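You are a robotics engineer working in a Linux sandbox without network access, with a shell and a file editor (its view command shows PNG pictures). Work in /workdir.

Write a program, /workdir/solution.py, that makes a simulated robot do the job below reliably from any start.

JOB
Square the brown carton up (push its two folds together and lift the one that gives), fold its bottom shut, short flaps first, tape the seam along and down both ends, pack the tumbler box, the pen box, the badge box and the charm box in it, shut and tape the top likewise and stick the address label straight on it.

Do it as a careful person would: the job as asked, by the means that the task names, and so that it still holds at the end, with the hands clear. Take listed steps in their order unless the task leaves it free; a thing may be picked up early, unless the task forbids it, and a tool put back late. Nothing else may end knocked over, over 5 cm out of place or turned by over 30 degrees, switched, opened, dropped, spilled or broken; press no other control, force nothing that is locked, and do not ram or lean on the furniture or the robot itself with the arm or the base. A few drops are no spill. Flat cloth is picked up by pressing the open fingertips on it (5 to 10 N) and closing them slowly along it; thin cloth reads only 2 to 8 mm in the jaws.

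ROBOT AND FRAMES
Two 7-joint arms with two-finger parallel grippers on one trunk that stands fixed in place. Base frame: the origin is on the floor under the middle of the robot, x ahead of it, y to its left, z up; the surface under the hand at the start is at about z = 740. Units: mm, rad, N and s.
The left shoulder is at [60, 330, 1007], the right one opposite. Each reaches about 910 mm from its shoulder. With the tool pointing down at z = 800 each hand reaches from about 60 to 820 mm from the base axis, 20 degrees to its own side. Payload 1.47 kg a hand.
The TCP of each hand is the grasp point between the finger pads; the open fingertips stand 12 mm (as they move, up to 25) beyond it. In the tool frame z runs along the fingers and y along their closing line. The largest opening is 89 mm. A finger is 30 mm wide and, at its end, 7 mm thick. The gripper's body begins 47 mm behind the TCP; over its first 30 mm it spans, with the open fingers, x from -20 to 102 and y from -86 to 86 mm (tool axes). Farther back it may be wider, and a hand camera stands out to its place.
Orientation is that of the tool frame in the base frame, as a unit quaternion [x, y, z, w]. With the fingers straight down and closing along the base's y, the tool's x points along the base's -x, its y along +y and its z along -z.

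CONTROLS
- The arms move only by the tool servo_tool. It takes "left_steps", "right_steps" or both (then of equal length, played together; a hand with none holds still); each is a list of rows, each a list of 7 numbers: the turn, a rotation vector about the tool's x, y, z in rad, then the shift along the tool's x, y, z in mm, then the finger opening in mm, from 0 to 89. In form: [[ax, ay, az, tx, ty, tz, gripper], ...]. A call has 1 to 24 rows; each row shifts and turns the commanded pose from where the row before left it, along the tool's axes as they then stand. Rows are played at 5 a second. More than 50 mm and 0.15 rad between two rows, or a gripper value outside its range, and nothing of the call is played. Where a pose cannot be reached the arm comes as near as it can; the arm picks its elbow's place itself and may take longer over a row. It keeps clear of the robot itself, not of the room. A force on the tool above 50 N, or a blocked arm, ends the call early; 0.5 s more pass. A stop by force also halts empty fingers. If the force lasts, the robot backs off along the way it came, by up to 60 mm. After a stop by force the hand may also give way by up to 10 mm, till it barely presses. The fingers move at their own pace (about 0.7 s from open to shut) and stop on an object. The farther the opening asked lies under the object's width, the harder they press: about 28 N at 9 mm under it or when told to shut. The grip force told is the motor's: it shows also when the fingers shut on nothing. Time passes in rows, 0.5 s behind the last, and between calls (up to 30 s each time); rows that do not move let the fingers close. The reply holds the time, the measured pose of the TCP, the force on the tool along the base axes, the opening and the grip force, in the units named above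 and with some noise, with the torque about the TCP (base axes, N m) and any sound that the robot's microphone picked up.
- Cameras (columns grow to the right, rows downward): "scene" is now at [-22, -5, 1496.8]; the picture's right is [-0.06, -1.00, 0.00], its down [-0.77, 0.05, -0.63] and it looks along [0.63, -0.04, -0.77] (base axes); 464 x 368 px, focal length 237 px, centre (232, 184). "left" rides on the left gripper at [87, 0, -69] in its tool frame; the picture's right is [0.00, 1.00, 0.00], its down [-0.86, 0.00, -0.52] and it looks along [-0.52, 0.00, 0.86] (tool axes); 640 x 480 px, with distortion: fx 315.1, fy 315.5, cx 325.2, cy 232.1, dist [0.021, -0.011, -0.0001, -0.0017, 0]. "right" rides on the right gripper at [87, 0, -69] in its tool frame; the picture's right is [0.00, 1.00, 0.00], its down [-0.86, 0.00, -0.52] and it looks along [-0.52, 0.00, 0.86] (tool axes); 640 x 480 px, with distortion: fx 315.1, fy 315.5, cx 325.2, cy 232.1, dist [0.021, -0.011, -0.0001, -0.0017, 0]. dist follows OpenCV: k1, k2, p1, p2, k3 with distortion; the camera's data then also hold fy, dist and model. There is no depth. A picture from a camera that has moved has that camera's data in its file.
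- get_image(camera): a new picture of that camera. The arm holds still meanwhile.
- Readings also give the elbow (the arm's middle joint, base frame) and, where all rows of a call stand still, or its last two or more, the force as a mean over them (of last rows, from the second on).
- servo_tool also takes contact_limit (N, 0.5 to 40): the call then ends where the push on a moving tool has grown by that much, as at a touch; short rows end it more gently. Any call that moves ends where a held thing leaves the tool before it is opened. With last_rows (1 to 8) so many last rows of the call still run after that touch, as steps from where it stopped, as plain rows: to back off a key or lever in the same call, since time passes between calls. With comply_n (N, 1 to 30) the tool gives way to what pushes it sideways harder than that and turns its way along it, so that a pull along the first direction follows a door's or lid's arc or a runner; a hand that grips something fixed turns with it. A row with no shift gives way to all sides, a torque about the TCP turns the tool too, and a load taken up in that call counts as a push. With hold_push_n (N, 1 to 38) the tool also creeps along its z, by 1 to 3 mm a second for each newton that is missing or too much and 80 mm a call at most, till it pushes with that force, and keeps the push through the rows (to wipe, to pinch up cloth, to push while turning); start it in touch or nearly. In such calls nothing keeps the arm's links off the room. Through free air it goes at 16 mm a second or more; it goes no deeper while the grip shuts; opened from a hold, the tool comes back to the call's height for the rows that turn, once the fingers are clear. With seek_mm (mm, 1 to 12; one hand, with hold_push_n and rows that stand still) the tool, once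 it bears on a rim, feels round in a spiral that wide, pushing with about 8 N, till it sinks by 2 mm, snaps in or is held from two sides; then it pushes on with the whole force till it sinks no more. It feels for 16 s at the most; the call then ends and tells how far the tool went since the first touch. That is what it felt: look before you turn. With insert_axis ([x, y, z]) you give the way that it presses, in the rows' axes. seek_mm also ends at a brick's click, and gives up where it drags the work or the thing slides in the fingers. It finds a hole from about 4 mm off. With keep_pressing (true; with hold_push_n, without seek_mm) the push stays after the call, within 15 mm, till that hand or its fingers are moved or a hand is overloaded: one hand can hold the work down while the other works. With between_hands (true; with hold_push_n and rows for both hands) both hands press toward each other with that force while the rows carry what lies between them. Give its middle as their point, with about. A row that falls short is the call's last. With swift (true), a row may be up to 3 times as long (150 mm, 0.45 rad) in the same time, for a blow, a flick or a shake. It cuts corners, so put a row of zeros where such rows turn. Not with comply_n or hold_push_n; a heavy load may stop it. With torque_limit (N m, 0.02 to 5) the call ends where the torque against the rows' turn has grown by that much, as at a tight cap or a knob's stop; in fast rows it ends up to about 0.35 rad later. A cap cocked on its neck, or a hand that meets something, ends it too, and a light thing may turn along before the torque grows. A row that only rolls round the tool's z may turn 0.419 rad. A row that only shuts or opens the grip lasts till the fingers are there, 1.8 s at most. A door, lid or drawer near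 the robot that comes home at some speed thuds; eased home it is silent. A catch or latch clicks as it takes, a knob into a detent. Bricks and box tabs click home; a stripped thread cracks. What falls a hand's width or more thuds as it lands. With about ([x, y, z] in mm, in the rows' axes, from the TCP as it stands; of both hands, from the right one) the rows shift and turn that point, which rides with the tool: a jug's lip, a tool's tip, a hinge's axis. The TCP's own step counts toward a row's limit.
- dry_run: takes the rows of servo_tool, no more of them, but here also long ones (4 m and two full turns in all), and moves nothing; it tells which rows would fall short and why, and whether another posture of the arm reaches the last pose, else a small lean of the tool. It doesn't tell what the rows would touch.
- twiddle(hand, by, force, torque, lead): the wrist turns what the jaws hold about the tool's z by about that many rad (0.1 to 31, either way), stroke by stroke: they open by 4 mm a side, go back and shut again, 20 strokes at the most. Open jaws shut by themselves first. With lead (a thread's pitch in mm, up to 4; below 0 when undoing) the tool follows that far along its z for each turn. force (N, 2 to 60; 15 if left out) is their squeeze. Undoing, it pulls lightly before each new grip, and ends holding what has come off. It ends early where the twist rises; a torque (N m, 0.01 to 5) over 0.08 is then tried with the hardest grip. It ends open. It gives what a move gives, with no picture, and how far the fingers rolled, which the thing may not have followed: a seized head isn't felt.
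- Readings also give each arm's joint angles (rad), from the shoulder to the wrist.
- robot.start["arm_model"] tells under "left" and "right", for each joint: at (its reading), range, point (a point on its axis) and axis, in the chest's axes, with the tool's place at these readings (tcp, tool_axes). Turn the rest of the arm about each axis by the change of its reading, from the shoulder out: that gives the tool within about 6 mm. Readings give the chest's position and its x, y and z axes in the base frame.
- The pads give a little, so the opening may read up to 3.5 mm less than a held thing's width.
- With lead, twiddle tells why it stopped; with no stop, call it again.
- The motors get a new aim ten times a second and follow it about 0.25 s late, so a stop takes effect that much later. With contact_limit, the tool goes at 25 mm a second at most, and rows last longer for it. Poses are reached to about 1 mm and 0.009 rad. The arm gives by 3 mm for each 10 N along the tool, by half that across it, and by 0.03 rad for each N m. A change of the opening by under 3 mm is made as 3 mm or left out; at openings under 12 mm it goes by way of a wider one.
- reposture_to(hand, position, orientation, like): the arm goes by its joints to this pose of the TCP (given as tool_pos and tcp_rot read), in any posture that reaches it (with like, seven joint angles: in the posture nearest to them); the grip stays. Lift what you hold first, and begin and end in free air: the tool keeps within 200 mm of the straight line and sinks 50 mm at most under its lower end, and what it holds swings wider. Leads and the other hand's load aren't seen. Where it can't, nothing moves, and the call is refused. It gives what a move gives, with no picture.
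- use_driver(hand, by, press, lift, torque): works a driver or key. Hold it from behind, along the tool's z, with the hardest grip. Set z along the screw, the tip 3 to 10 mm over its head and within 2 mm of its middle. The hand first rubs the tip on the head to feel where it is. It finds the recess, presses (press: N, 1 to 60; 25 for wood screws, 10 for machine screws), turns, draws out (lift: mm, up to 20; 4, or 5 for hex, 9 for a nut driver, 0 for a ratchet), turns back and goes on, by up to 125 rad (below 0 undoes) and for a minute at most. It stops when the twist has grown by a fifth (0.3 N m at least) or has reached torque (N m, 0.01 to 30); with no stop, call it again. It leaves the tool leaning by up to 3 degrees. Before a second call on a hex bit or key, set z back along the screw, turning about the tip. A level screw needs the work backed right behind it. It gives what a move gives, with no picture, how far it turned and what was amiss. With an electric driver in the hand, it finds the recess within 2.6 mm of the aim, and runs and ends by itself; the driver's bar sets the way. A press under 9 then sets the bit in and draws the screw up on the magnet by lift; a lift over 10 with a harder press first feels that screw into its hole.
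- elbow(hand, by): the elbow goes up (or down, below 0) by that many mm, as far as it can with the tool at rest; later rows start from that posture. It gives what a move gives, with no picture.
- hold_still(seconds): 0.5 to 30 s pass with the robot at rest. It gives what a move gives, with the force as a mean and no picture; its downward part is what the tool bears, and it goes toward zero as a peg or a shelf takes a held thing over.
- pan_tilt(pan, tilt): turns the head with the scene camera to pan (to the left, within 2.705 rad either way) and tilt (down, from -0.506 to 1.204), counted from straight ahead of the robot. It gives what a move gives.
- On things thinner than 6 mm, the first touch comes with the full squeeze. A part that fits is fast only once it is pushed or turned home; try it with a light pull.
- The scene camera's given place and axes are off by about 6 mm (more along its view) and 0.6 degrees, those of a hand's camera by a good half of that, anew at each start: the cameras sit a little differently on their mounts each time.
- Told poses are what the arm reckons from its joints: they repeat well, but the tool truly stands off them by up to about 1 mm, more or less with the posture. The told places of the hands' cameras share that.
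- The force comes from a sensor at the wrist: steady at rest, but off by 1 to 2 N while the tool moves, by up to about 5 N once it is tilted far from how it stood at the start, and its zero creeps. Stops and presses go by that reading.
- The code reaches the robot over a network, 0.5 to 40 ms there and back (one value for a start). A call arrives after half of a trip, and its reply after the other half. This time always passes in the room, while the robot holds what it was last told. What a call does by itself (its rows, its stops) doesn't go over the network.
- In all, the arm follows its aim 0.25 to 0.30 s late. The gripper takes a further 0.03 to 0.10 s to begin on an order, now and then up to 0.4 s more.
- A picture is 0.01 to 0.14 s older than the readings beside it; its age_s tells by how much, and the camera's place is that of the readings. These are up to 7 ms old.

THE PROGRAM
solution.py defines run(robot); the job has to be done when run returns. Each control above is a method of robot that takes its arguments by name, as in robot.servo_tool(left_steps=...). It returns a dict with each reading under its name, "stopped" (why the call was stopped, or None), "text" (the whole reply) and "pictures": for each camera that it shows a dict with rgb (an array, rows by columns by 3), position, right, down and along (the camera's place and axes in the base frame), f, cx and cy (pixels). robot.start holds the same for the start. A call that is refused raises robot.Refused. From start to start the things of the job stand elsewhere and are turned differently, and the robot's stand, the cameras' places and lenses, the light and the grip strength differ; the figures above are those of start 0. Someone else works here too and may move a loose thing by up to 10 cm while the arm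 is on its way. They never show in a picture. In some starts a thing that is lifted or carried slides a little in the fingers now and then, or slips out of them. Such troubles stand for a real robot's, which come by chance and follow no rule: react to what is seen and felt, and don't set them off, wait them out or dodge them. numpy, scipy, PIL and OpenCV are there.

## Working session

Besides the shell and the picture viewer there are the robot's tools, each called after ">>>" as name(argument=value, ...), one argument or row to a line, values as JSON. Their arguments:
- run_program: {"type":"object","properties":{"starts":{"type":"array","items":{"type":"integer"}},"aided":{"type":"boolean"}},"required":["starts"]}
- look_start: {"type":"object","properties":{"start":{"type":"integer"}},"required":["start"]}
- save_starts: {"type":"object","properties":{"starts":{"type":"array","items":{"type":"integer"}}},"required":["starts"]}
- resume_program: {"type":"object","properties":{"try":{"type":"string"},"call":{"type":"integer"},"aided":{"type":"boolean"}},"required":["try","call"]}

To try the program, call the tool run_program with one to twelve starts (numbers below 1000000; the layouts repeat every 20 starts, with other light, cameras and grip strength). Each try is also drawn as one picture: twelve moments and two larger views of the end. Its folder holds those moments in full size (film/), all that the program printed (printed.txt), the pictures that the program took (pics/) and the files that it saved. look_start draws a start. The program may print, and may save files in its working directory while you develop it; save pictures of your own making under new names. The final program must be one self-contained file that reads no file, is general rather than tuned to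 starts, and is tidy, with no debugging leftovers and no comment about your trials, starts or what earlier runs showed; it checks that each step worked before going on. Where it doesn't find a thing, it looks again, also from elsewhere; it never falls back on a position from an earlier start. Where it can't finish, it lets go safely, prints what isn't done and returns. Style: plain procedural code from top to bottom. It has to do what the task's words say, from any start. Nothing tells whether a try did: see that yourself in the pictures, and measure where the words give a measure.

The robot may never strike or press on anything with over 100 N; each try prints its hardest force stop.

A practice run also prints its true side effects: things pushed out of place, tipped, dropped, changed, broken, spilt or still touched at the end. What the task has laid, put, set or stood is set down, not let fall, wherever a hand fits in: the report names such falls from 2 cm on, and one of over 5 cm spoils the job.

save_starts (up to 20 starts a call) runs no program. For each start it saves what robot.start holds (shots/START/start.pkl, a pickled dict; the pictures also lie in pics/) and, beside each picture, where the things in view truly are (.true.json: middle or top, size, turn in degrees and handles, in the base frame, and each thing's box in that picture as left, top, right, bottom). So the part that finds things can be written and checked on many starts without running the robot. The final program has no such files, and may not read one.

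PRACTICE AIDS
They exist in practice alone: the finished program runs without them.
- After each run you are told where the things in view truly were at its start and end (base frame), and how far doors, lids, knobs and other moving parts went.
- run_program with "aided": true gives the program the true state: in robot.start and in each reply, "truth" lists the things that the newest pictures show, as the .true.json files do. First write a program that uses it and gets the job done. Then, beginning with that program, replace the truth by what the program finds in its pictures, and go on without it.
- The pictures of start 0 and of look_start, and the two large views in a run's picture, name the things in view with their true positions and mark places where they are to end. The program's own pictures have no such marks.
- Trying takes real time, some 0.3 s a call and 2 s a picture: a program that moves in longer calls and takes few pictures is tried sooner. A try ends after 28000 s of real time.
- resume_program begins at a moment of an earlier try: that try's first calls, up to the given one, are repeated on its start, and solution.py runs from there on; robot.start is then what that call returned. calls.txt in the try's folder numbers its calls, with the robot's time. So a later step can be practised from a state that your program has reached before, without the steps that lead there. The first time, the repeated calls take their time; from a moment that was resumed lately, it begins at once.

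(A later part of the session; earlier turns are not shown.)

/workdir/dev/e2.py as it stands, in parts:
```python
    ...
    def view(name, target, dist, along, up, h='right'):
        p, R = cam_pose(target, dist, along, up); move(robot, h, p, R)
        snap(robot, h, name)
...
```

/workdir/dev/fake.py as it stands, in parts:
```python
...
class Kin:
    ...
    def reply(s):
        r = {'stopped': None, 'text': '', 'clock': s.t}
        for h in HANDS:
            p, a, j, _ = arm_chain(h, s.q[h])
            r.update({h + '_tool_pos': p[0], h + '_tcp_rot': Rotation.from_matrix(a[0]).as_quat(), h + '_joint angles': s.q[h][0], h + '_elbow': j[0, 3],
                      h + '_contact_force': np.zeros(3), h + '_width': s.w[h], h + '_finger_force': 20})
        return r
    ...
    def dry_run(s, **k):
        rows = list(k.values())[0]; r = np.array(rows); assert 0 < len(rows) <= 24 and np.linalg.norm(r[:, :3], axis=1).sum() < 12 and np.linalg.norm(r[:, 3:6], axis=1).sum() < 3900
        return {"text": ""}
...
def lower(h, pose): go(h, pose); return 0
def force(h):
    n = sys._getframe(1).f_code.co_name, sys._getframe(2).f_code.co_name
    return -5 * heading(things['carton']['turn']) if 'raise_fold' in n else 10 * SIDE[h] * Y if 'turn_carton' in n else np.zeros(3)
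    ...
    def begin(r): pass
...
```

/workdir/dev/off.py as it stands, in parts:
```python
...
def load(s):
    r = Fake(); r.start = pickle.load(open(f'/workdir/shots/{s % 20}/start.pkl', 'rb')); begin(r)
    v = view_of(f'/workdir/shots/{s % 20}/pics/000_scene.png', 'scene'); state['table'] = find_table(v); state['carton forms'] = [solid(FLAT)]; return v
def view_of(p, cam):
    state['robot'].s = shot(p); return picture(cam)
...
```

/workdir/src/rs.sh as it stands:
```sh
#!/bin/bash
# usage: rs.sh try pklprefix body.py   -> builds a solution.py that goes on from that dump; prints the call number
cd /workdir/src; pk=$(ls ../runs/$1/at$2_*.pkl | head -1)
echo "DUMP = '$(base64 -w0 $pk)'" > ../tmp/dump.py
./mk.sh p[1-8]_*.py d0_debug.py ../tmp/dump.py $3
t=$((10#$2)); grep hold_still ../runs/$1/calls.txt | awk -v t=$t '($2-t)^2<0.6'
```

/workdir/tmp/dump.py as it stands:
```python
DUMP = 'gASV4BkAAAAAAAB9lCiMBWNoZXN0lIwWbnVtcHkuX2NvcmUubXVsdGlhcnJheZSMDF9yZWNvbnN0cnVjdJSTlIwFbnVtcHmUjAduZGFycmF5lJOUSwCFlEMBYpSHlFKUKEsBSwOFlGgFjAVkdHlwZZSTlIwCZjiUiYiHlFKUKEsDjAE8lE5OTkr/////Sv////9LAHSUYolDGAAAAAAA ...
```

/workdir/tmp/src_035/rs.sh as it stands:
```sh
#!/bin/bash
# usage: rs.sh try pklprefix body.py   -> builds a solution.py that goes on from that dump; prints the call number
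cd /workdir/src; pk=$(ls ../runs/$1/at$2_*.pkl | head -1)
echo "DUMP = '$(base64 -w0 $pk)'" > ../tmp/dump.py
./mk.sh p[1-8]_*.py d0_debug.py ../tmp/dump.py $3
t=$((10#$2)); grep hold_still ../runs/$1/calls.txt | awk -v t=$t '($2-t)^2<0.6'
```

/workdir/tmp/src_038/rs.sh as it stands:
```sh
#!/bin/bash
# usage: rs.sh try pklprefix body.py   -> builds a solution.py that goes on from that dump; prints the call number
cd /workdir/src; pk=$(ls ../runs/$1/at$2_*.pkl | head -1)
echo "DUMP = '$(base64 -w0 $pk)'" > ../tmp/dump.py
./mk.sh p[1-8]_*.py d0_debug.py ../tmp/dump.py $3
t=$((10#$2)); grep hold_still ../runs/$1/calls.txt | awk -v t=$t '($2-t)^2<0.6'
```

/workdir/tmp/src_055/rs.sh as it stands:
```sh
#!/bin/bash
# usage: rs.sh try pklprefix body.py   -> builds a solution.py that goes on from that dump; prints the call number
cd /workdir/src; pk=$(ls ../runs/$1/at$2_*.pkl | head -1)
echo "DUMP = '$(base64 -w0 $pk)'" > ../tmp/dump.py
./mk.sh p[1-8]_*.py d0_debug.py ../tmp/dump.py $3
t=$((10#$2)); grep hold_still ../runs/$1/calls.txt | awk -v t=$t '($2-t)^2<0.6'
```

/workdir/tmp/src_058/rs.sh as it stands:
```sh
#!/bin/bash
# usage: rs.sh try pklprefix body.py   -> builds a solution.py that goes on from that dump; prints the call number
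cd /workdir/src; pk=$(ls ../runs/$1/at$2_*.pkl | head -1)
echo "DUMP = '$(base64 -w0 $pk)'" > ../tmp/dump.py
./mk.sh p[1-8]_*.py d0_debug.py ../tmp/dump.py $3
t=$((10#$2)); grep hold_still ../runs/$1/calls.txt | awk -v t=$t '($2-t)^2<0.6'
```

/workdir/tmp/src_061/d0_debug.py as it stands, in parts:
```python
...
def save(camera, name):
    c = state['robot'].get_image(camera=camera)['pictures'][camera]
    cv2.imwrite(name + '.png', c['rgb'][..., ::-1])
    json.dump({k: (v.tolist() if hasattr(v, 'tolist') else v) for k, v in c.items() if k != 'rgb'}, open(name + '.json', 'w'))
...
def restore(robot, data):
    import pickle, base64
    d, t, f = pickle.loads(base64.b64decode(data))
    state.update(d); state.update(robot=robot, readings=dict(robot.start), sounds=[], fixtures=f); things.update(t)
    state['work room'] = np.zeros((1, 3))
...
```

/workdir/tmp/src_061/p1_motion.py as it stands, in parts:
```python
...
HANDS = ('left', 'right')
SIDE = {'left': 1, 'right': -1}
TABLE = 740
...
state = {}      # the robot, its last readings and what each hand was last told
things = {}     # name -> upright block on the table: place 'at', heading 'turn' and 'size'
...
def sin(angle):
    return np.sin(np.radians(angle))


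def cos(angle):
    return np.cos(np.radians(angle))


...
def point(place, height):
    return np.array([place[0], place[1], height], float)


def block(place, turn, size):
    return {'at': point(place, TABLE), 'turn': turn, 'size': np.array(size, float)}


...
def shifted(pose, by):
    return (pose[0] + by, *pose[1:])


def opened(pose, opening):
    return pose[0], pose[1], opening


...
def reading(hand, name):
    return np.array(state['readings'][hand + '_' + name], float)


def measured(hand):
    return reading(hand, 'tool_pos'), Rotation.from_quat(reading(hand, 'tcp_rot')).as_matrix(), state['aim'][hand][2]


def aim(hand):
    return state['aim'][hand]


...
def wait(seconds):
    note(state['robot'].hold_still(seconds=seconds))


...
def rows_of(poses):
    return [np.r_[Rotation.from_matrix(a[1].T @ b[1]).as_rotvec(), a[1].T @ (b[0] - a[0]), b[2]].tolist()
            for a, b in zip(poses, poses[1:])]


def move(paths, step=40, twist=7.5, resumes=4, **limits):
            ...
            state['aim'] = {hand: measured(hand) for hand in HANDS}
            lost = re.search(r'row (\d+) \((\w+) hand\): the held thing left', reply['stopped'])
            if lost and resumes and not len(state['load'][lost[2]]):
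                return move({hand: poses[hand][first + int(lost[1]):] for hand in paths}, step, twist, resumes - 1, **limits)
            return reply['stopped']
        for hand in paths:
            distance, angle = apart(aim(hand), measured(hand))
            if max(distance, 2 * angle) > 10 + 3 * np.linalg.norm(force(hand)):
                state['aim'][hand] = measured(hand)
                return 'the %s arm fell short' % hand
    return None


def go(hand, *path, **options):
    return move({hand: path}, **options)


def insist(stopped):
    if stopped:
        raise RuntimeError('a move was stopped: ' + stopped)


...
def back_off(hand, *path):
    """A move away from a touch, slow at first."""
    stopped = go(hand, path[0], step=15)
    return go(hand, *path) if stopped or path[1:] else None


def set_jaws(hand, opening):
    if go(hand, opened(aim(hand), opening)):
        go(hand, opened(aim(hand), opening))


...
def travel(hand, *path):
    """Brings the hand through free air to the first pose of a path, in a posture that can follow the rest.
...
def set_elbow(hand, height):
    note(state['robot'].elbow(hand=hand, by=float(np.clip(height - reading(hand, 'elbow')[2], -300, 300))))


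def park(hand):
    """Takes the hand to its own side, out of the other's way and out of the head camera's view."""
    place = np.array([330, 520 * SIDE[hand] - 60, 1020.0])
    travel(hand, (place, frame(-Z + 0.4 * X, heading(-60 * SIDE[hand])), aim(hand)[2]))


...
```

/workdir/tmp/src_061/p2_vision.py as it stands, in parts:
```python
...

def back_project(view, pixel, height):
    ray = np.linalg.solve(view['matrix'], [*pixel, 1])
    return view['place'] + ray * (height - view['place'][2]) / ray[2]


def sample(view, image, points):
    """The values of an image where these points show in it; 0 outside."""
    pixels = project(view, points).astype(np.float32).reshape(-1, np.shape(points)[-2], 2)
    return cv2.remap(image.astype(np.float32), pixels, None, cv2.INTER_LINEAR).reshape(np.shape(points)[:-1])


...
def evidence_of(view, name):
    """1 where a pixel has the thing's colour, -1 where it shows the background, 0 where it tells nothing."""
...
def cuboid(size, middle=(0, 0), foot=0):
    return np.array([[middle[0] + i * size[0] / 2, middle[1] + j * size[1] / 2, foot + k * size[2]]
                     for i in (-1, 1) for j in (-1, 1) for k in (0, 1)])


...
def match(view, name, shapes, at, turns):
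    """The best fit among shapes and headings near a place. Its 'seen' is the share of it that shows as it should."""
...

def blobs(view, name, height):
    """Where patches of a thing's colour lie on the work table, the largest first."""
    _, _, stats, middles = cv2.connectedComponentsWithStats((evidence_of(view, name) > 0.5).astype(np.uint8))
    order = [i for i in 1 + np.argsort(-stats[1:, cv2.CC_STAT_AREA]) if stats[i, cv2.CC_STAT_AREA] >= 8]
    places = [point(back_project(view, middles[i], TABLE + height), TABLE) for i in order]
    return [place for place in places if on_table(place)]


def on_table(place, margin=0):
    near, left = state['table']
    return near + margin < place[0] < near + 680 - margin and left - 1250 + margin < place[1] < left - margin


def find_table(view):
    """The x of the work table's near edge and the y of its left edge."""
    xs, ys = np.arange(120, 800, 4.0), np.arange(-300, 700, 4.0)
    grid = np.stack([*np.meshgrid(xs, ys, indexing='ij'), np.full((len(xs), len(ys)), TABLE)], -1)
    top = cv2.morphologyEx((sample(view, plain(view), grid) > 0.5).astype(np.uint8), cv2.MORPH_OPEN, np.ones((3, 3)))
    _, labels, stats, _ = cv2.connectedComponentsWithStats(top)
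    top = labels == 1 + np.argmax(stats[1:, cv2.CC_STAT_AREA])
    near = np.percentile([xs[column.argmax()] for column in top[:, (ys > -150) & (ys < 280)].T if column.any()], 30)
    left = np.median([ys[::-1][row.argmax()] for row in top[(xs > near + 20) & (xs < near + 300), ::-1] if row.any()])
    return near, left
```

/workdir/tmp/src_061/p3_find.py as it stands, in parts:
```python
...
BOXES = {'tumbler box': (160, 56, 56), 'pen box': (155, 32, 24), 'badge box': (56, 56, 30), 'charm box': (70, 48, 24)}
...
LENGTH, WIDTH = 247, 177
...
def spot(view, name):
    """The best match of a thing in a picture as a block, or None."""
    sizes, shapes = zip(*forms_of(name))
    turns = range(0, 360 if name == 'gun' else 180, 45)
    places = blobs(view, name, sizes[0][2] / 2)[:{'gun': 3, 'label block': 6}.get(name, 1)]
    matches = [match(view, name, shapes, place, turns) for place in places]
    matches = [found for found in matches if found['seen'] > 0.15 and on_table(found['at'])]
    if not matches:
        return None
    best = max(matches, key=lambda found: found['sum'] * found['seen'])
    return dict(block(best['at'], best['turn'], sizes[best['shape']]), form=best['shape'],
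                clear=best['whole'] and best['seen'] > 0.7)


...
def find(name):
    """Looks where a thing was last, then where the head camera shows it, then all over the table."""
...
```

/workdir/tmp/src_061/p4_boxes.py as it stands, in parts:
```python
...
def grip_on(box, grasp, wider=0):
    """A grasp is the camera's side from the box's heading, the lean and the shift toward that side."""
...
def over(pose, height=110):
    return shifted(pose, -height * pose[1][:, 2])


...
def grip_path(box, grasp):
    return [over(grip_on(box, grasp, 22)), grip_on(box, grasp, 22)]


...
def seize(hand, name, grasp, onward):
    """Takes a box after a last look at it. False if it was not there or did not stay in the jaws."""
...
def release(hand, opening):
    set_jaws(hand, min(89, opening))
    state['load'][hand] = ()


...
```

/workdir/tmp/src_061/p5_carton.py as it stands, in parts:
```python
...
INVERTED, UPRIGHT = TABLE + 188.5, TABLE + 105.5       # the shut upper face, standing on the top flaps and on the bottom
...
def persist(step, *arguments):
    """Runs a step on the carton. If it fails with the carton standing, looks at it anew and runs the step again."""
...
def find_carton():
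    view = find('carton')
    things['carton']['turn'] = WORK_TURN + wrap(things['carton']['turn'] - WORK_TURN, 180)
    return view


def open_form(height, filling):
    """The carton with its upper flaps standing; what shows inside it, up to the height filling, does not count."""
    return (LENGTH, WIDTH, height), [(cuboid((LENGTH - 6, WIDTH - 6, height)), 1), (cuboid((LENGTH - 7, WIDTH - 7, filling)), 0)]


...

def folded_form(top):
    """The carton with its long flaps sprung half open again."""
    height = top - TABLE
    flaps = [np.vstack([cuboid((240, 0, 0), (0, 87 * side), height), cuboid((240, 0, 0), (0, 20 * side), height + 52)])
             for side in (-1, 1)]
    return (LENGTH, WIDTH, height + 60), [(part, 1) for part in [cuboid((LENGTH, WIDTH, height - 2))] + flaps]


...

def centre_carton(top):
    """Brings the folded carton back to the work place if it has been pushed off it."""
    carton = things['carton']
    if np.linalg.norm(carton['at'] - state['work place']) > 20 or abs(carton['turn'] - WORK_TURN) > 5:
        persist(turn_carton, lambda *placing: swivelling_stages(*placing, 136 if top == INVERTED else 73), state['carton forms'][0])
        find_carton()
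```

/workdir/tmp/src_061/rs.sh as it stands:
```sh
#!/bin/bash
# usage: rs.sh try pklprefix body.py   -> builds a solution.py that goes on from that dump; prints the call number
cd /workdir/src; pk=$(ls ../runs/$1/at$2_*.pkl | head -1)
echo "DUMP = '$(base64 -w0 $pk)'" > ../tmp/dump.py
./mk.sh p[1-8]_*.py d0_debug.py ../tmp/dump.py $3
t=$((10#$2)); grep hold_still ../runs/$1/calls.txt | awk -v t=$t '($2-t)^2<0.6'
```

```bash
cd /workdir/runs; grep -l "crack" */log.txt */printed.txt 2>/dev/null | head; grep -h "seize.*tumbler" 0[4-6]*/log.txt | awk '{$1="";print}' | sort | uniq -c | sort -rn; sed -n '/== fold_long_flaps 845/,$p' 061_start159/log.txt | head -24 | cut -c1-250
```

```text
061_start141/log.txt
     30  == seize right tumbler box (0, 0, 0)
     21  == seize left tumbler box (0, 0, 0)
      9  == seize right tumbler box (180, 0, 0)
      4  == seize left tumbler box (0, 15, 0)
      3  == seize left tumbler box (0, -15, 0)
      1  == seize right tumbler box (0, 15, 0)
      1  == seize right tumbler box (0, -15, 0)
      1  == seize left tumbler box (180, 15, 55)
      1  == seize left tumbler box (180, 0, 0)
      1  == seize left tumbler box (180, -42, -55)
      1  == seize left tumbler box (180, -30, 0)
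      1  == seize left tumbler box (0, 15, -55)
      1  == seize left tumbler box (0, 0, -55)
      1  == seize left tumbler box (0, 0, -30)
      1  == seize left tumbler box (0, -15, 55)
926 == fold_long_flaps 845.5
929 travel<fold_long_flaps r [ 553 -172  970] F[-0.8  0.4  0. ] w89.0  
933 travel<fold_long_flaps l [ 396 -121  980] F[ 0.5  1.2 -0.2] w0.0  STOP the left arm fell short
933    joints [[0.55, -0.02, 0.38, 2.28, 0.18, 0.28, 1.05]] [array([ 388.8, -138.5,  966. ])] 1]
934 change_posture<change_posture l [ 396 -120  980] F[ 0.4  1.3 -0.1] w0.0  STOP the left arm fell short
934    joints [[0.55, -0.02, 0.38, 2.28, 0.18, 0.28, 1.05]] [array([ 396.5, -120.6, 1028. ])] 1]
941 change_posture<change_posture l [ 390 -121  967] F[0.2 1.  0. ] w0.0  STOP the left arm fell short
941    joints [[0.09, 0.0, 0.85, 2.28, 0.18, 0.29, 1.31]] [array([ 388.8, -138.5,  966. ])] 1]
941 POSTURE left [ 0.6 -0.   0.4  2.3  0.2  0.3  1. ] [0.1 0.  0.8 2.3 0.2 0.3 1.3] the left arm fell short
942 change_posture<change_posture l [ 390 -122  969] F[0.2 1.1 0.1] w0.0  STOP the left arm fell short
942    joints [[0.09, -0.0, 0.85, 2.28, 0.18, 0.29, 1.32]] [array([ 389.6, -121.3, 1028. ])] 1]
950 change_posture<change_posture l [ 388 -122  967] F[0.3 1.1 0.1] w0.0  STOP the left arm fell short
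950    joints [[0.09, 0.0, 0.85, 2.28, 0.18, 0.29, 1.31]] [array([ 388.8, -138.5,  966. ])] 1]
950 POSTURE left [0.1 0.  0.8 2.3 0.2 0.3 1.3] [0.1 0.  0.8 2.3 0.2 0.3 1.3] the left arm fell short
950 change_posture<change_posture l [ 388 -122  967] F[0.3 1.1 0. ] w0.0  STOP the left arm fell short
950    joints [[0.09, -0.0, 0.85, 2.28, 0.19, 0.29, 1.31]] [array([ 388.2, -122.4, 1028. ])] 1]
958 change_posture<change_posture l [ 390 -123  967] F[0.2 1.2 0. ] w0.0  STOP the left arm fell short
958    joints [[0.86, 0.0, 0.08, 2.28, 0.17, 0.29, 1.33]] [array([ 388.8, -138.5,  966. ])] 1]
958 POSTURE left [0.1 0.  0.8 2.3 0.2 0.3 1.3] [0.9 0.  0.1 2.3 0.2 0.3 1.3] the left arm fell short
958 change_posture<change_posture l [ 391 -122  968] F[0.3 1.1 0. ] w0.0  STOP the left arm fell short
958    joints [[0.86, 0.0, 0.08, 2.28, 0.17, 0.3, 1.33]] [array([ 390.2, -122.7, 1028. ])] 1]
965 change_posture<change_posture l [ 388 -122  965] F[ 0.4  1.  -0.3] w0.0  STOP the left arm fell short
965    joints [[2.54, -0.14, -1.61, 2.28, -0.23, 0.3, 1.62]] [array([ 388.8, -138.5,  966. ])] 1]
965 POSTURE left [0.9 0.  0.1 2.3 0.2 0.3 1.3] [ 2.5 -0.1 -1.6  2.3 -0.2  0.3  1.6] the left arm fell short
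```

```bash
cd /workdir/runs; sed -n '/== pack charm/,$p' 061_start146/log.txt | awk '$1>=910 && $1<=1008' | grep -v SPOT | cut -c1-170 | head -60; grep -n "" 061_start146/log.txt | sed -n 112,128p | cut -c1-220
```

```text
910 travel<look l [424  86 996] F[-0.4  0.4  0.7] w88.9  
910 == carry charm box right (0, 15, 0) 960 41.0
910 == seize right charm box (0, 15, 0)
913 travel<park l [ 331  460 1022] F[-0.3  0.4  0.4] w88.9  
918 travel<seize r [503  62 875] F[ 0.1 -0.7  0.5] w70.0  
920 seize<carry r [482  60 805] F[ 0.1 -0.7  0.7] w70.0  
922 seize<carry r [472  60 769] F[ 0.  -0.9  0.6] w70.0  
923 set_jaws<seize r [472  60 770] F[ 0.  -0.7  0.7] w38.8  
924 set_jaws<seize r [472  60 770] F[ 0.  -0.7  0.4] w70.0  
927 back_off<seize r [500  60 876] F[ 0.2 -0.8  0.4] w70.0  
927    -> seize False
927 == inside charm box
930 travel<look r [ 471 -229 1089] F[-0.1  0.4 -0.2] w88.9  
930    -> inside False
932 travel<look r [ 471 -229 1139] F[-0.1  0.3 -0.2] w88.9  
935 travel<park r [ 329 -580 1018] F[ 0.  -0.2 -0.4] w88.9  
938 travel<look l [424  87 996] F[-0.5  0.5  0.4] w88.9  
940 travel<look l [451  16 996] F[-0.2  0.4  0.6] w88.9  
940 == move_aside charm box
940 == carry charm box left (180, -30, 0) 810 18
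940 == seize left charm box (180, -30, 0)
945 travel<seize l [425 -11 867] F[-0.7  0.6  0.5] w70.0  
948 seize<carry l [458 -12 804] F[-0.5  0.5  0.5] w70.0  
950 seize<carry l [475 -12 772] F[-0.4  0.3  0.7] w70.0  
951 set_jaws<seize l [475 -13 772] F[-0.5  0.7  0.9] w47.2  
952 seize<carry l [466 -13 790] F[-0.4  0.4  0. ] w47.2  
954 seize<carry l [421 -10 868] F[-0.4  0.4  0.2] w47.2  
954    -> seize True
960 travel<carry l [478  59 842] F[-0.7  0.7 -0.1] w47.2  
960 == lower left
962 lower<carry l [478  58 784] F[-0.4  0.6  0. ] w47.2  
965 lower<carry l [478  59 772] F[-0.3  0.4  1.1] w47.2  STOP stopped in row 11 (left hand): the force on the tool changed by as much as was asked; the commanded pose now
965    -> lower 1.2
966 set_jaws<release l [478  59 772] F[-0.3  0.5  0.4] w57.0  
968 back_off<carry l [478  58 881] F[-0.1  0.5  0.3] w57.0  
973 travel<look l [423  89 995] F[-0.7  0.6  0.6] w88.9  
973 == carry charm box right (180, 15, 0) 960 41.0
973 == seize right charm box (180, 15, 0)
976 travel<park l [ 330  462 1020] F[-0.3  0.6  0.6] w88.9  
981 travel<seize r [503  62 876] F[ 0.4 -0.6  0.9] w70.0  
983 seize<carry r [481  58 805] F[ 0.2 -0.6  0.8] w70.0  
985 seize<carry r [472  58 769] F[-0.1 -0.5  0.6] w70.0  
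986 set_jaws<seize r [472  58 769] F[ 0.2 -0.7  0.6] w47.2  
987 seize<carry r [477  58 789] F[ 0.  -0.7  0. ] w47.2  
988 seize<carry r [500  58 876] F[ 0.3 -1.1 -0.4] w47.2  
988    -> seize True
991 travel<carry r [ 485 -158  989] F[ 0.2 -0.3 -0.3] w47.2  
991 == lower right
999 lower<carry r [ 484 -160  832] F[-0.6 -0.4  1.9] w47.2  STOP stopped in row 5 (right hand): the force on the tool changed by as much as was asked; the commanded pose 
999    -> lower 25.1
1000 set_jaws<release r [ 484 -160  832] F[0.2 0.1 0.3] w57.0  
1003 back_off<carry r [ 485 -160 1030] F[ 0.3 -0.3 -0.2] w57.0  
1003 == inside charm box
1006 travel<look r [ 468 -230 1089] F[ 0.2  0.4 -0.5] w88.9  
1006    -> inside True
1008 travel<look r [ 468 -230 1140] F[ 0.1  0.6 -0.5] w88.9  
112:205 SPOT v13 carton [ 534.1 -209.8] 118.9 form 0 clear true [ 534.5 -210.   876. ] 119.0 kbf=0 kw=91 fbf=0 ftf=0 lbf=0 lw=89 rbf=-0 rtf=-0 rw=89
113:212 travel<look r [ 523 -160 1213] F[-0.7 -0.6  0.1] w88.9  
114:212 SPOT v14 carton [ 535.1 -210.8] 118.7 form 0 clear true [ 534.5 -210.   876. ] 119.0 kbf=0 ktf=1 kw=91 fbf=0 lbf=0 ltf=-0 lw=89 rbf=-0 rw=89
115:213 == fold_flaps 928.5
116:213 == fold_short_flaps 928.5
117:215 change_posture<change_posture l [ 329  459 1112] F[ 0.1 -0.1  0.1] w45.1  
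118:219 change_posture<change_posture l [449 -58 994] F[0.  0.1 0.7] w50.0  
119:219 POSTURE left [ 0.2 -1.1 -0.6  2.7 -0.5  1.1 -1.1] [ 0.9 -0.1 -0.   2.3  1.2  0.2 -1.4] 
120:236 change_posture<change_posture r [ 459 -343 1232] F[-0.1 -0.9  0.2] w50.0  STOP the right arm fell short
121:236    joints [[0.35, 0.65, -1.46, 0.61, 0.92, 2.68, 3.06]] [array([ 620.8, -362.7,  992.9])] ]
122:236 POSTURE right [ 0.9  0.3 -0.4  1.  -0.3  1.9  1.7] [ 0.3  0.6 -1.5  0.6  0.9  2.7  3.1] the right arm fell short
123:254 change_posture<change_posture r [ 458 -342 1233] F[-0.2 -0.8  0.7] w50.0  STOP the right arm fell short
124:254    joints [[0.35, 0.66, -1.49, 0.61, 0.95, 2.69, 3.06]] [array([ 620.8, -362.7,  992.9])] ]
125:254 POSTURE right [ 0.3  0.6 -1.5  0.6  0.9  2.7  3.1] [ 0.3  0.7 -1.5  0.6  1.   2.7  3.1] the right arm fell short
126:273 change_posture<change_posture r [ 458 -342 1233] F[ 0.2 -0.7  0.4] w50.0  STOP the right arm fell short
127:273    joints [[0.35, 0.65, -1.47, 0.61, 0.93, 2.69, 3.05]] [array([ 620.8, -362.7,  992.9])] ]
128:273 POSTURE right [ 0.3  0.7 -1.5  0.6  1.   2.7  3.1] [ 0.4  0.6 -1.5  0.6  0.9  2.7  3.1] the right arm fell short
```

```bash
cd /workdir/runs/061_start159; ls | head -30 | tr '\n' ' '; ls film; awk '$2>=925 && $2<=936' calls.txt | cut -c1-250; grep -E "POSTURE|SWING" log.txt | tail -12 | head -8; sed -n '/== fold_flaps 845/,/== fold_long/p' log.txt | cut -c1-160
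```

```text
at0033_survey.pkl at0035_choose_work_place.pkl at0100_square_up.pkl at0164_stand_carton.pkl at0250_fold_flaps.pkl at0544_tape_seam.pkl at0600_flip_carton.pkl at0725_pack.pkl at0777_pack.pkl at0811_pack.pkl at0890_pack.pkl at0893_pack_boxes.pkl calls.txt film film.png log.txt pics printed.txt solution.py v01.json v01.png v02.json v02.png v03.json v03.png v04.json v04.png v05.json v05.png v06.json 00_0s.png
01_35s.png
02_87s.png
03_125s.png
04_194s.png
05_278s.png
06_348s.png
07_485s.png
08_666s.png
09_822s.png
10_972s.png
11_1052s.png
426 925.5 s servo_tool
427 929.4 s servo_tool
428 929.5 s dry_run
429 932.8 s servo_tool
430 933.5 s servo_tool
412 SWING right [-0.6 -0.4 -0.   2.5  0.9  0.6  1.9] [ 1.6 -0.9 -1.6  1.4  0.2  1.3 -0.3] True
504 SWING right [ 1.5 -1.1 -1.   2.1 -1.4  1.   0.1] [-0.7 -0.4  0.   2.5  0.9  0.6  1.8] True
554 POSTURE left [-0.7 -0.   0.9  2.4  1.5  1.1 -2.3] [ 1.1  0.1 -0.4  2.3  2.3  0.4  0.7] 
592 POSTURE left [ 1.3  0.3 -0.6  2.4  2.5  0.5 -2.6] [ 0.5 -1.3 -0.7  2.7 -0.7  1.3 -0.9] 
643 POSTURE left [ 0.8  0.9 -0.4  1.1  0.5  1.   2.4] [ 0.5 -1.3 -0.7  2.7 -0.7  1.3 -0.9] 
871 POSTURE right [ 0.4  0.2  0.4  2.1 -0.4  0.7 -2. ] [ 0.3  0.  -0.   1.9  0.3  1.2  1.2] 
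898 POSTURE left [ 0.5 -1.4 -0.7  2.7 -0.8  1.4 -0.9] [ 1.   0.  -0.1  2.3  1.9  0.2 -2.1] 
941 POSTURE left [ 0.6 -0.   0.4  2.3  0.2  0.3  1. ] [0.1 0.  0.8 2.3 0.2 0.3 1.3] the left arm fell short
893 == fold_flaps 845.5
893 == fold_short_flaps 845.5
898 change_posture<change_posture l [434 -40 910] F[0.5 1.3 0.2] w49.9  
898 POSTURE left [ 0.5 -1.4 -0.7  2.7 -0.8  1.4 -0.9] [ 1.   0.  -0.1  2.3  1.9  0.2 -2.1] 
904 travel<fold_short_flaps r [ 612 -342  910] F[-0.5  0.7  0.5] w49.9  
905 fold_short_flaps<persist l [444 -57 910] F[ 0.3  1.1 -0.1] w49.9 r [ 601 -324  910] F[-0.8  0.4  0. ] w49.9  
908 fold_short_flaps<persist l [ 482 -121  871] F[-1.2  4.1  4.5] w49.9 r [ 565 -263  872] F[ 0.4 -2.9  5.2] w50.6  
910 fold_short_flaps<persist l [ 484 -125  857] F[0.5 1.2 4.2] w49.9 r [ 563 -259  856] F[0.4 0.  4.3] w49.9  
924 fold_short_flaps<persist l [ 472 -106  896] F[0.7 1.1 0. ] w49.9 r [ 572 -275  895] F[-0.7  0.3 -0.2] w49.9  
926 fold_short_flaps<persist l [430 -35 964] F[ 0.7  1.2 -0.1] w49.9 r [ 614 -347  965] F[-0.4  0.7  0.3] w49.9  
926 == fold_long_flaps 845.5
```

```bash
cd /workdir; cat > dev/b10.py <<'E'

def run(robot):
    begin(robot); restore(robot, DUMP); state['aim'] = {'left': (None, None, 0), 'right': (None, None, 89)}; state['aim'] = {h: measured(h) for h in HANDS}
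    print(robot.start['text'][:1500])
    for d in (50 * Z, -18 * Y - 14 * Z, 40 * Y, -40 * X):
        print(d, robot.dry_run(left_steps=rows_of([aim('left'), shifted(aim('left'), d)]))['text'][:400])
    save('scene', 'a'); save('left', 'b'); save('right', 'c')
E
cd src; ./rs.sh 061_start159 0893 ../dev/b10.py
```

```text
undefined Spy line 1988
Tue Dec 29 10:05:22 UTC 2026
414 892.9 s hold_still
```

>>> resume_program(
  try="061_start159",
  call=429,
  aided=true,
)

```text
start 159: the program ran to its end; ended at 933 s after 7 calls; force stops 0; side effects: none; picture: runs/062_start159/film.png
truly, at the start (base frame, mm): brown carton middle [555.0, -161.0, 742.0], turned -84.0 degrees; tumbler box middle [757.0, 235.0, 768.0], turned 64.0 degrees; brown carton inside top [510.0, -165.0, 828.0], turned -84.0 degrees; pen box middle [598.0, 71.0, 752.0], turned 101.0 degrees; badge box middle [464.0, 167.0, 755.0], turned -157.0 degrees; charm box middle [549.0, 285.0, 752.0], turned -144.0 degrees; address label middle [706.0, 63.0, 830.0], turned -107.0 degrees; brown carton left bottom flap middle [461.0, -135.0, 749.0], turned to 0.0 degrees (shut 90.0, open 0.0); brown carton front bottom flap middle [461.0, -171.0, 742.0], turned to 0.0 degrees (shut 90.0, open 0.0); brown carton left wall middle [551.0, -126.0, 749.0], turned to 2.0 degrees (shut 90.0, open 0.0); brown carton back bottom flap middle [480.0, -340.0, 752.0], turned to 0.0 degrees (shut 90.0, open 0.0); brown carton back wall middle [573.0, -330.0, 752.0], turned to 178.0 degrees (shut 90.0, open 0.0); brown carton left top flap middle [640.0, -116.0, 749.0], turned to 0.0 degrees (shut 90.0, open 0.0); brown carton front top flap middle [648.0, -151.0, 742.0], turned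 to 0.0 degrees (shut 90.0, open 0.0); label block middle [706.0, 63.0, 785.0], turned -107.0 degrees; brown carton back top flap middle [666.0, -319.0, 752.0], turned to 0.0 degrees (shut 90.0, open 0.0)
truly, at the end (base frame, mm): brown carton middle [601.0, -147.0, 792.0], turned -60.0 degrees; tumbler box middle [491.0, -245.0, 775.0], turned 120.0 degrees; brown carton inside top [525.0, -190.0, 748.0], turned -60.0 degrees; pen box middle [552.0, -212.0, 759.0], turned 121.0 degrees; badge box middle [484.0, -121.0, 762.0], turned -149.0 degrees; charm box middle [488.0, -126.0, 789.0], turned -59.0 degrees; brown carton front top flap middle [601.0, -147.0, 886.0], turned to 0.0 degrees (shut 90.0, open 0.0); brown carton left top flap middle [484.0, -118.0, 859.0], turned to 62.5 degrees (shut 90.0, open 0.0); brown carton right top flap middle [567.0, -263.0, 859.0], turned to 63.2 degrees (shut 90.0, open 0.0); brown carton back top flap middle [451.0, -234.0, 886.0], turned to 0.6 degrees (shut 90.0, open 0.0); brown carton left wall middle [465.0, -85.0, 792.0], turned to 89.5 degrees (shut 90.0, open 0.0); brown carton back wall middle [450.0, -234.0, 792.0], turned to 90.5 degrees (shut 90.0, open 0.0); brown carton right wall middle [586.0, -297.0, 792.0], turned to 89.5 degrees (shut 90.0, open 0.0); brown carton front bottom flap middle [563.0, -169.0, 742.0], turned to 90.1 degrees (shut 90.0, open 0.0); brown carton left bottom flap middle [487.0, -122.0, 745.0], turned to 89.8 degrees (shut 90.0, open 0.0); brown carton back bottom flap middle [488.0, -213.0, 742.0], turned to 90.1 degrees (shut 90.0, open 0.0)
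truly, parts that move: brown carton left bottom flap turns from 90 (shut) to 0 (open) degrees: 0 at the start, 0 to 104.8 on the way, 89.8 at the end; brown carton front bottom flap turns from 90 (shut) to 0 (open) degrees: 0 at the start, 0 to 90.3 on the way, 90.1 at the end; brown carton left wall turns from 90 (shut) to 0 (open) degrees: 2 at the start, 2 to 131.4 on the way, 89.5 at the end; brown carton back bottom flap turns from 90 (shut) to 0 (open) degrees: 0 at the start, 0 to 90.3 on the way, 90.1 at the end; brown carton back wall turns from 90 (shut) to 0 (open) degrees: 178 at the start, 48.6 to 178 on the way, 90.5 at the end; brown carton left top flap turns from 90 (shut) to 0 (open) degrees: 0 at the start, 0 to 104.8 on the way, 62.5 at the end; brown carton front top flap turns from 90 (shut) to 0 (open) degrees: 0 at the start, 0 to 0.9 on the way, 0 at the end; brown carton back top flap turns from 90 (shut) to 0 (open) degrees: 0 at the start, 0 to 2.1 on the way, 0.6 at the end
clock: 932.8
left_tool_pos: [396.6, -120.7, 980.2]
left_tcp_rot: [0.946, 0.13, 0.122, 0.27]
left_contact_force: [0.5, 1.2, -0.2]
left_torque: [-0.14, 0.05, -0.08]
left_width: 0.0
left_finger_force: 21.8
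left_joint angles: [0.55, -0.016, 0.382, 2.279, 0.18, 0.281, 1.049]
left_elbow: [86.9, 290.1, 1300.9]
left hand out of reach, approached as far as the arm can: row 13 (row 13: the arm would meet the other arm; short by 9.0 mm and 0.122 rad)
right_tool_pos: [552.6, -172.6, 970.2]
right_tcp_rot: [0.965, 0.261, 0.001, 0.001]
right_contact_force: [-0.9, 0.4, 0.2]
right_torque: [-0.05, -0.15, -0.02]
right_width: 89.0
right_finger_force: 0.0
right_joint angles: [1.47, 1.004, -1.71, 1.766, 0.988, 1.578, -0.871]
right_elbow: [135.9, -93.0, 1171.2]
left joints allow a turn about the tool's z of: [4.014, -1.92]
chest position: [0.1, 0.1, 1007.1]
chest axes: [[1.0, 0.0, 0.0], [0.0, 1.0, 0.0], [0.0, 0.0, 1.0]]
head pan, tilt: [-0.07, 0.901]
[ 0.  0. 50.] left hand would fall short: row 1 (row 1: the arm would meet the other arm; short by 50.0 mm and 0.0 rad; no clear posture reaches the last pose from here; it does with the tool turned by [-0.244, -0.087, -0.035] rad about the base axes)
[ -0. -18. -14.] left hand would fall short: row 1 (row 1: the arm would meet the other arm; short by 23.0 mm and 0.0 rad; no clear posture reaches the last pose from here; it does with the tool turned by [-0.14, -0.209, 0.07] rad about the base axes)
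[ 0. 40.  0.] every row is in reach
[-40.  -0.  -0.] left hand would fall short: row 1 (row 1: the arm would meet the other arm; short by 40.0 mm and 0.0 rad; no clear posture reaches the last pose from here; it does with the tool turned by [-0.14, -0.209, 0.07] rad about the base axes)
```

```bash
cd /workdir/dev; cat > t2.py <<'E'
exec(open('off.py').read())
out=[]
for d,s,vs in (('061_start146',146,('v47','v49','v70')),('061_start159',159,('v38','v39','v40'))):
    load(s)
    for n in vs:
        v = view_of('/workdir/runs/%s/%s.png'%(d,n), 'right'); e = evidence_of(v,'carton')
        im = cv2.imread('/workdir/runs/%s/%s.png'%(d,n))
        out.append(np.vstack([cv2.resize(im,(320,240)), cv2.resize(cv2.cvtColor(((e+1)*127).astype(np.uint8),cv2.COLOR_GRAY2BGR),(320,240))]))
cv2.imwrite('../tmp/m.png', np.vstack([np.hstack(out[:3]),np.hstack(out[3:])]))
E
python3 t2.py
```

```text
(no output)
```

View /workdir/tmp/m.png

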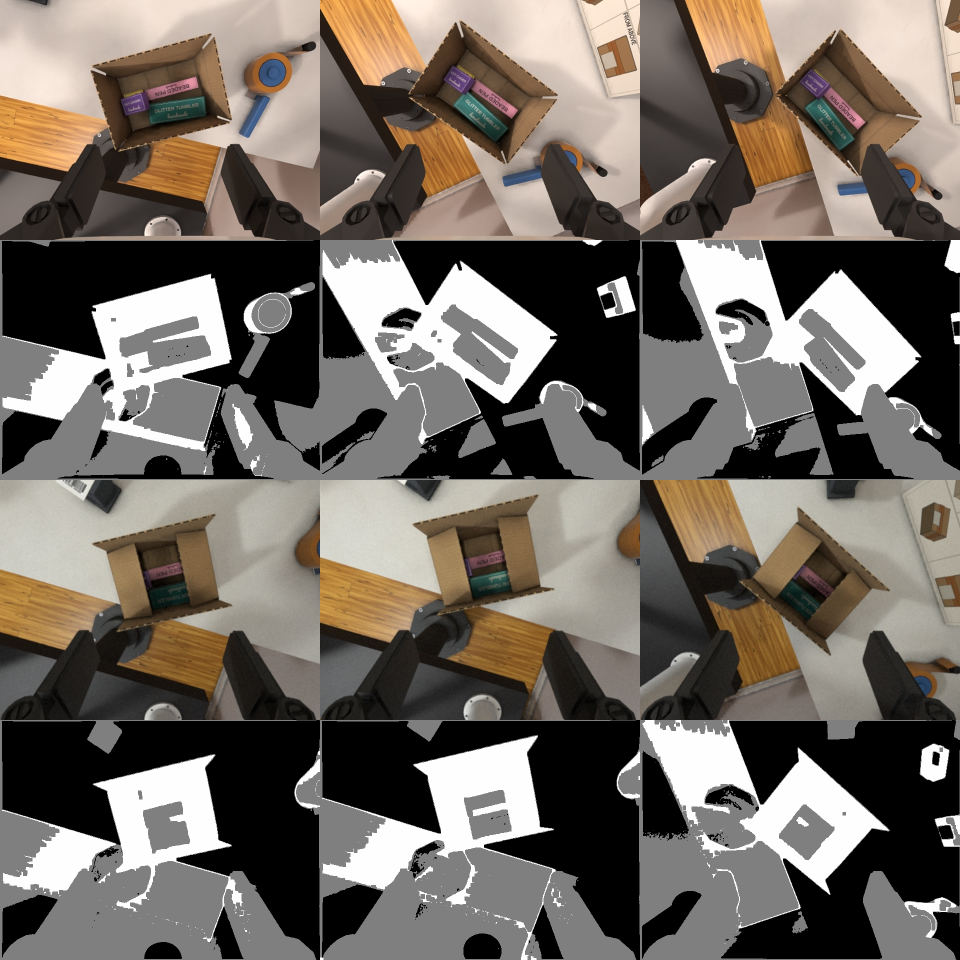

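```bash
cd /workdir/src; grep -n "back_project\|on_table" p*.py | cut -c1-140; python3 - <<'E'
s=open('p2_vision.py').read()
old=s[s.index("def back_project"):s.index("def sample")]
s=s.replace(old,'''def back_project(view, columns, rows, height):
    """The x and y at which these pixels show that height."""
    rays = np.linalg.solve(view['matrix'], [columns, rows, np.ones_like(rows)])
    return view['place'][:2, None] + rays[:2] * (height - view['place'][2]) / np.minimum(rays[2], -1e-6)


''')
old=s[s.index("def blobs"):s.index("def find_table")]
s=s.replace(old,'''def blobs(view, name, height):
    """Where patches of a thing's colour lie on the work table, the largest first."""
    patches = (evidence_of(view, name) > 0.5).astype(np.uint8)
    rows, columns = np.nonzero(patches)
    patches[rows, columns] = on_table(back_project(view, columns, rows, TABLE + height))
    _, _, stats, middles = cv2.connectedComponentsWithStats(patches)
    order = [i for i in 1 + np.argsort(-stats[1:, cv2.CC_STAT_AREA]) if stats[i, cv2.CC_STAT_AREA] >= 8]
    return [point(place, TABLE) for place in back_project(view, *middles[order].T, TABLE + height).T]


def on_table(place, margin=0):
    near, left = state['table']
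    return (abs(place[0] - near - 340) < 340 - margin) & (abs(place[1] - left + 625) < 625 - margin)


''')
open('p2_vision.py','w').write(s)
s=open('p3_find.py').read()
s=s.replace("""    matches = [match(view, name, shapes, place, turns) for place in places]
""","""    matches = [match(view, name, shapes, place, turns) for place in places]
    if name == 'carton' and name in things:
        matches.append(match(view, name, shapes, things[name]['at'], [things[name]['turn']]))
""")
open('p3_find.py','w').write(s)
s=open('p5_carton.py').read()
old=s[s.index("def folded_form"):s.index("def centre_carton")]
s=s.replace(old,'''def folded_form(top, angle=52):
    """The carton with its short flaps in, and its long ones at that angle; folded ones spring half open again."""
    height = top - TABLE
    flaps = [np.vstack([cuboid((240, 0, 0), (0, (87 - reach * sin(angle)) * side), height + reach * cos(angle)) for reach in (0, 85)])
             for side in (-1, 1)]
    return (LENGTH, WIDTH, height + 8 + 85 * cos(angle)), [(part, 1) for part in [cuboid((LENGTH, WIDTH, height - 2))] + flaps]


def fold_flaps(top):
    state['carton forms'].append(folded_form(top, 0))
    persist(fold_short_flaps, top)
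    state['carton forms'] = [folded_form(top, 0), folded_form(top)]
    persist(fold_long_flaps, top)
    state['carton forms'] = [folded_form(top)]
    find_carton()


''')
open('p5_carton.py','w').write(s)
s=open('p1_motion.py').read()
s=s.replace("""                state['aim'][hand] = measured(hand)
                return 'the %s arm fell short' % hand
""","""                state['aim'][hand] = measured(hand)
                if 'the other arm' in reply['text']:
                    part_elbows()
                return 'the %s arm fell short' % hand
""")
s=s.replace("""def park(hand):
""","""def part_elbows():
    \"\"\"Raises an elbow that has swung in toward the other arm.\"\"\"
    for hand in HANDS:
        if SIDE[hand] * reading(hand, 'elbow')[1] < 230:
            set_elbow(hand, 1320)


def park(hand):
""")
open('p1_motion.py','w').write(s)
E
cd ../dev; cat > t2.py <<'E'
exec(open('off.py').read())
for d,s,vs,forms,at in (('061_start146',146,('v47','v49','v51','v53','v69','v70'),[open_form(188,60)],(517,-219)),('061_start159',159,('v38','v39','v40','v42'),[open_form(188,60),folded_form(UPRIGHT,0),folded_form(UPRIGHT)],(525,-191))):
    load(s); state['carton forms']=forms; print(state['table'])
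    for n in vs:
        v = view_of('/workdir/runs/%s/%s.png'%(d,n), 'right')
        things.clear(); a=spot(v,'carton'); things['carton']=block(np.array(at)+[8,-5],116,(1,1,1)); b=spot(v,'carton')
        print(n, *['%s %.1f f%d %s |'%(f['at'][:2],f['turn'],f['form'],f['clear']) if f else None for f in (a,b)])
E
python3 t2.py
```

```text
p2_vision.py:38:def back_project(view, pixel, height):
p2_vision.py:127:    places = [point(back_project(view, middles[i], TABLE + height), TABLE) for i in order]
p2_vision.py:128:    return [place for place in places if on_table(place)]
p2_vision.py:131:def on_table(place, margin=0):
p3_find.py:38:    matches = [found for found in matches if found['seen'] > 0.15 and on_table(found['at'])]
p5_carton.py:109:            and all(on_table(erecting_pose(carton, hand, 2, 0)[0], 20) and reachable(hand, erecting_path(carton, hand), mar
p5_carton.py:121:            if (all(on_table(place, 25) and 320 < stretch(hand, pose) < 670 for place, pose in zip(places, path))
p6_tape.py:147:        if on_table(middle + 90 * way) and gaps((middle + 70 * way + 20 * Z)[None], others('gun'))[0] > 15:
(np.float64(392.0), np.float64(472.0))
v47 [ 518.3 -218.2] 118.3 f0 True | [ 518.3 -218.2] 118.3 f0 True |
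v49 [ 519.6 -218.3] 117.9 f0 True | [ 518.7 -217.9] 117.9 f0 True |
v51 [ 518.  -218.2] 118.5 f0 True | [ 518.2 -218.1] 118.5 f0 True |
v53 [ 518.7 -218.7] 118.3 f0 True | [ 518.7 -218.7] 118.3 f0 True |
v69 [ 518.  -218.5] -61.9 f0 True | [ 518.  -218.5] -61.9 f0 True |
v70 [ 518.6 -216.1] 117.9 f0 True | [ 518.6 -216.1] 117.9 f0 True |
(np.float64(388.0), np.float64(376.0))
v38 [ 523.6 -190.3] 119.5 f1 True | [ 523.6 -190.3] 119.5 f1 True |
v39 [ 524.5 -189.8] 119.6 f1 True | [ 524.4 -190. ] 119.6 f1 True |
v40 [ 524.5 -190.6] 119.7 f1 True | [ 524.7 -190.4] 119.4 f1 True |
v42 [ 524.4 -189.9] 119.7 f1 True | [ 524.5 -190. ] 119.8 f1 True |
```

```bash
cd /workdir; for d in runs/0{46,50,58,61}_*; do g=$(grep -m1 -o "poise_gun<tape_seam r.* g[0-9]*" $d/log.txt | grep -o "g[0-9]*$"); n=$(grep -c "== seize.*tumbler" $d/log.txt); [ $n -gt 0 ] && echo -n "$(basename $d | cut -c10-):$g:$n "; done; echo; cat > dev/b11.py <<'E'

def run(robot):
    begin(robot); restore(robot, DUMP); state['aim'] = {'left': (None, None, 45), 'right': (None, None, 89)}; state['aim'] = {h: measured(h) for h in HANDS}
    name = 'tumbler box'
    def tell(t):
        print(t, 'w%.1f g%.1f' % (reading('left', 'width'), reading('left', 'finger_force')), force('left').round(1), state['readings']['text'].partition('heard')[2][:30].strip())
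    def test(grasp, under, goal=None):
        find(name); box = things[name]; grip = grip_on(box, grasp, 22)
        insist(travel('left', *grip_path(box, grasp))); go('left', grip, contact_limit=8)
        set_jaws('left', 56 - under); tell('%s %s shut' % (grasp, under)); wait(1); tell('   wait')
        grip = opened(grip, 56 - under)
        go('left', over(grip, 20), step=7); tell('   lift'); go('left', over(grip, 60)); tell('   high')
        if goal:
            grip = grip_on(goal, grasp, -under); go('left', over(aim('left'), 50)); go('left', shifted(grip, 90 * Z), shifted(grip, 30 * Z)); things[name] = goal
        lower('left', grip); tell('   down'); release('left', 70); back_off('left', over(aim('left')))
    test((0, -15, 55), 2, block((440, 180), 60, BOXES[name]))
    for grasp, under in (((0, 0, 0), 2), ((0, 0, 0), 5), ((0, 0, 0), 9), ((0, 0, 55), 2), ((0, 0, 55), 5), ((0, 0, 0), 30), ((0, 0, 55), 9)):
        test(grasp, under)
E
cd src; ./rs.sh 061_start141 0700 ../dev/b11.py
```

```text
100:g28:2 101:g28:2 102:g28:2 103:g28:2 104:g28:1 105:g28:2 106:g27:2 107:g28:2 108:g28:3 111:g28:2 112:g20:2 102:g27:3 103:g28:2 113:g24:1 114:g28:4 115:g28:3 116:g28:2 117:g26:2 120:g27:2 122:g25:2 130:g28:2 141:g28:2 143:g28:2 145:g22:2 146:g25:2 147:g25:2 149:g28:1 151:g28:2 152:g28:2 154:g28:2 157:g28:2 158:g27:2 159:g27:2 
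undefined Spy line 2004
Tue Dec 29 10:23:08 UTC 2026
334 700.2 s hold_still
```

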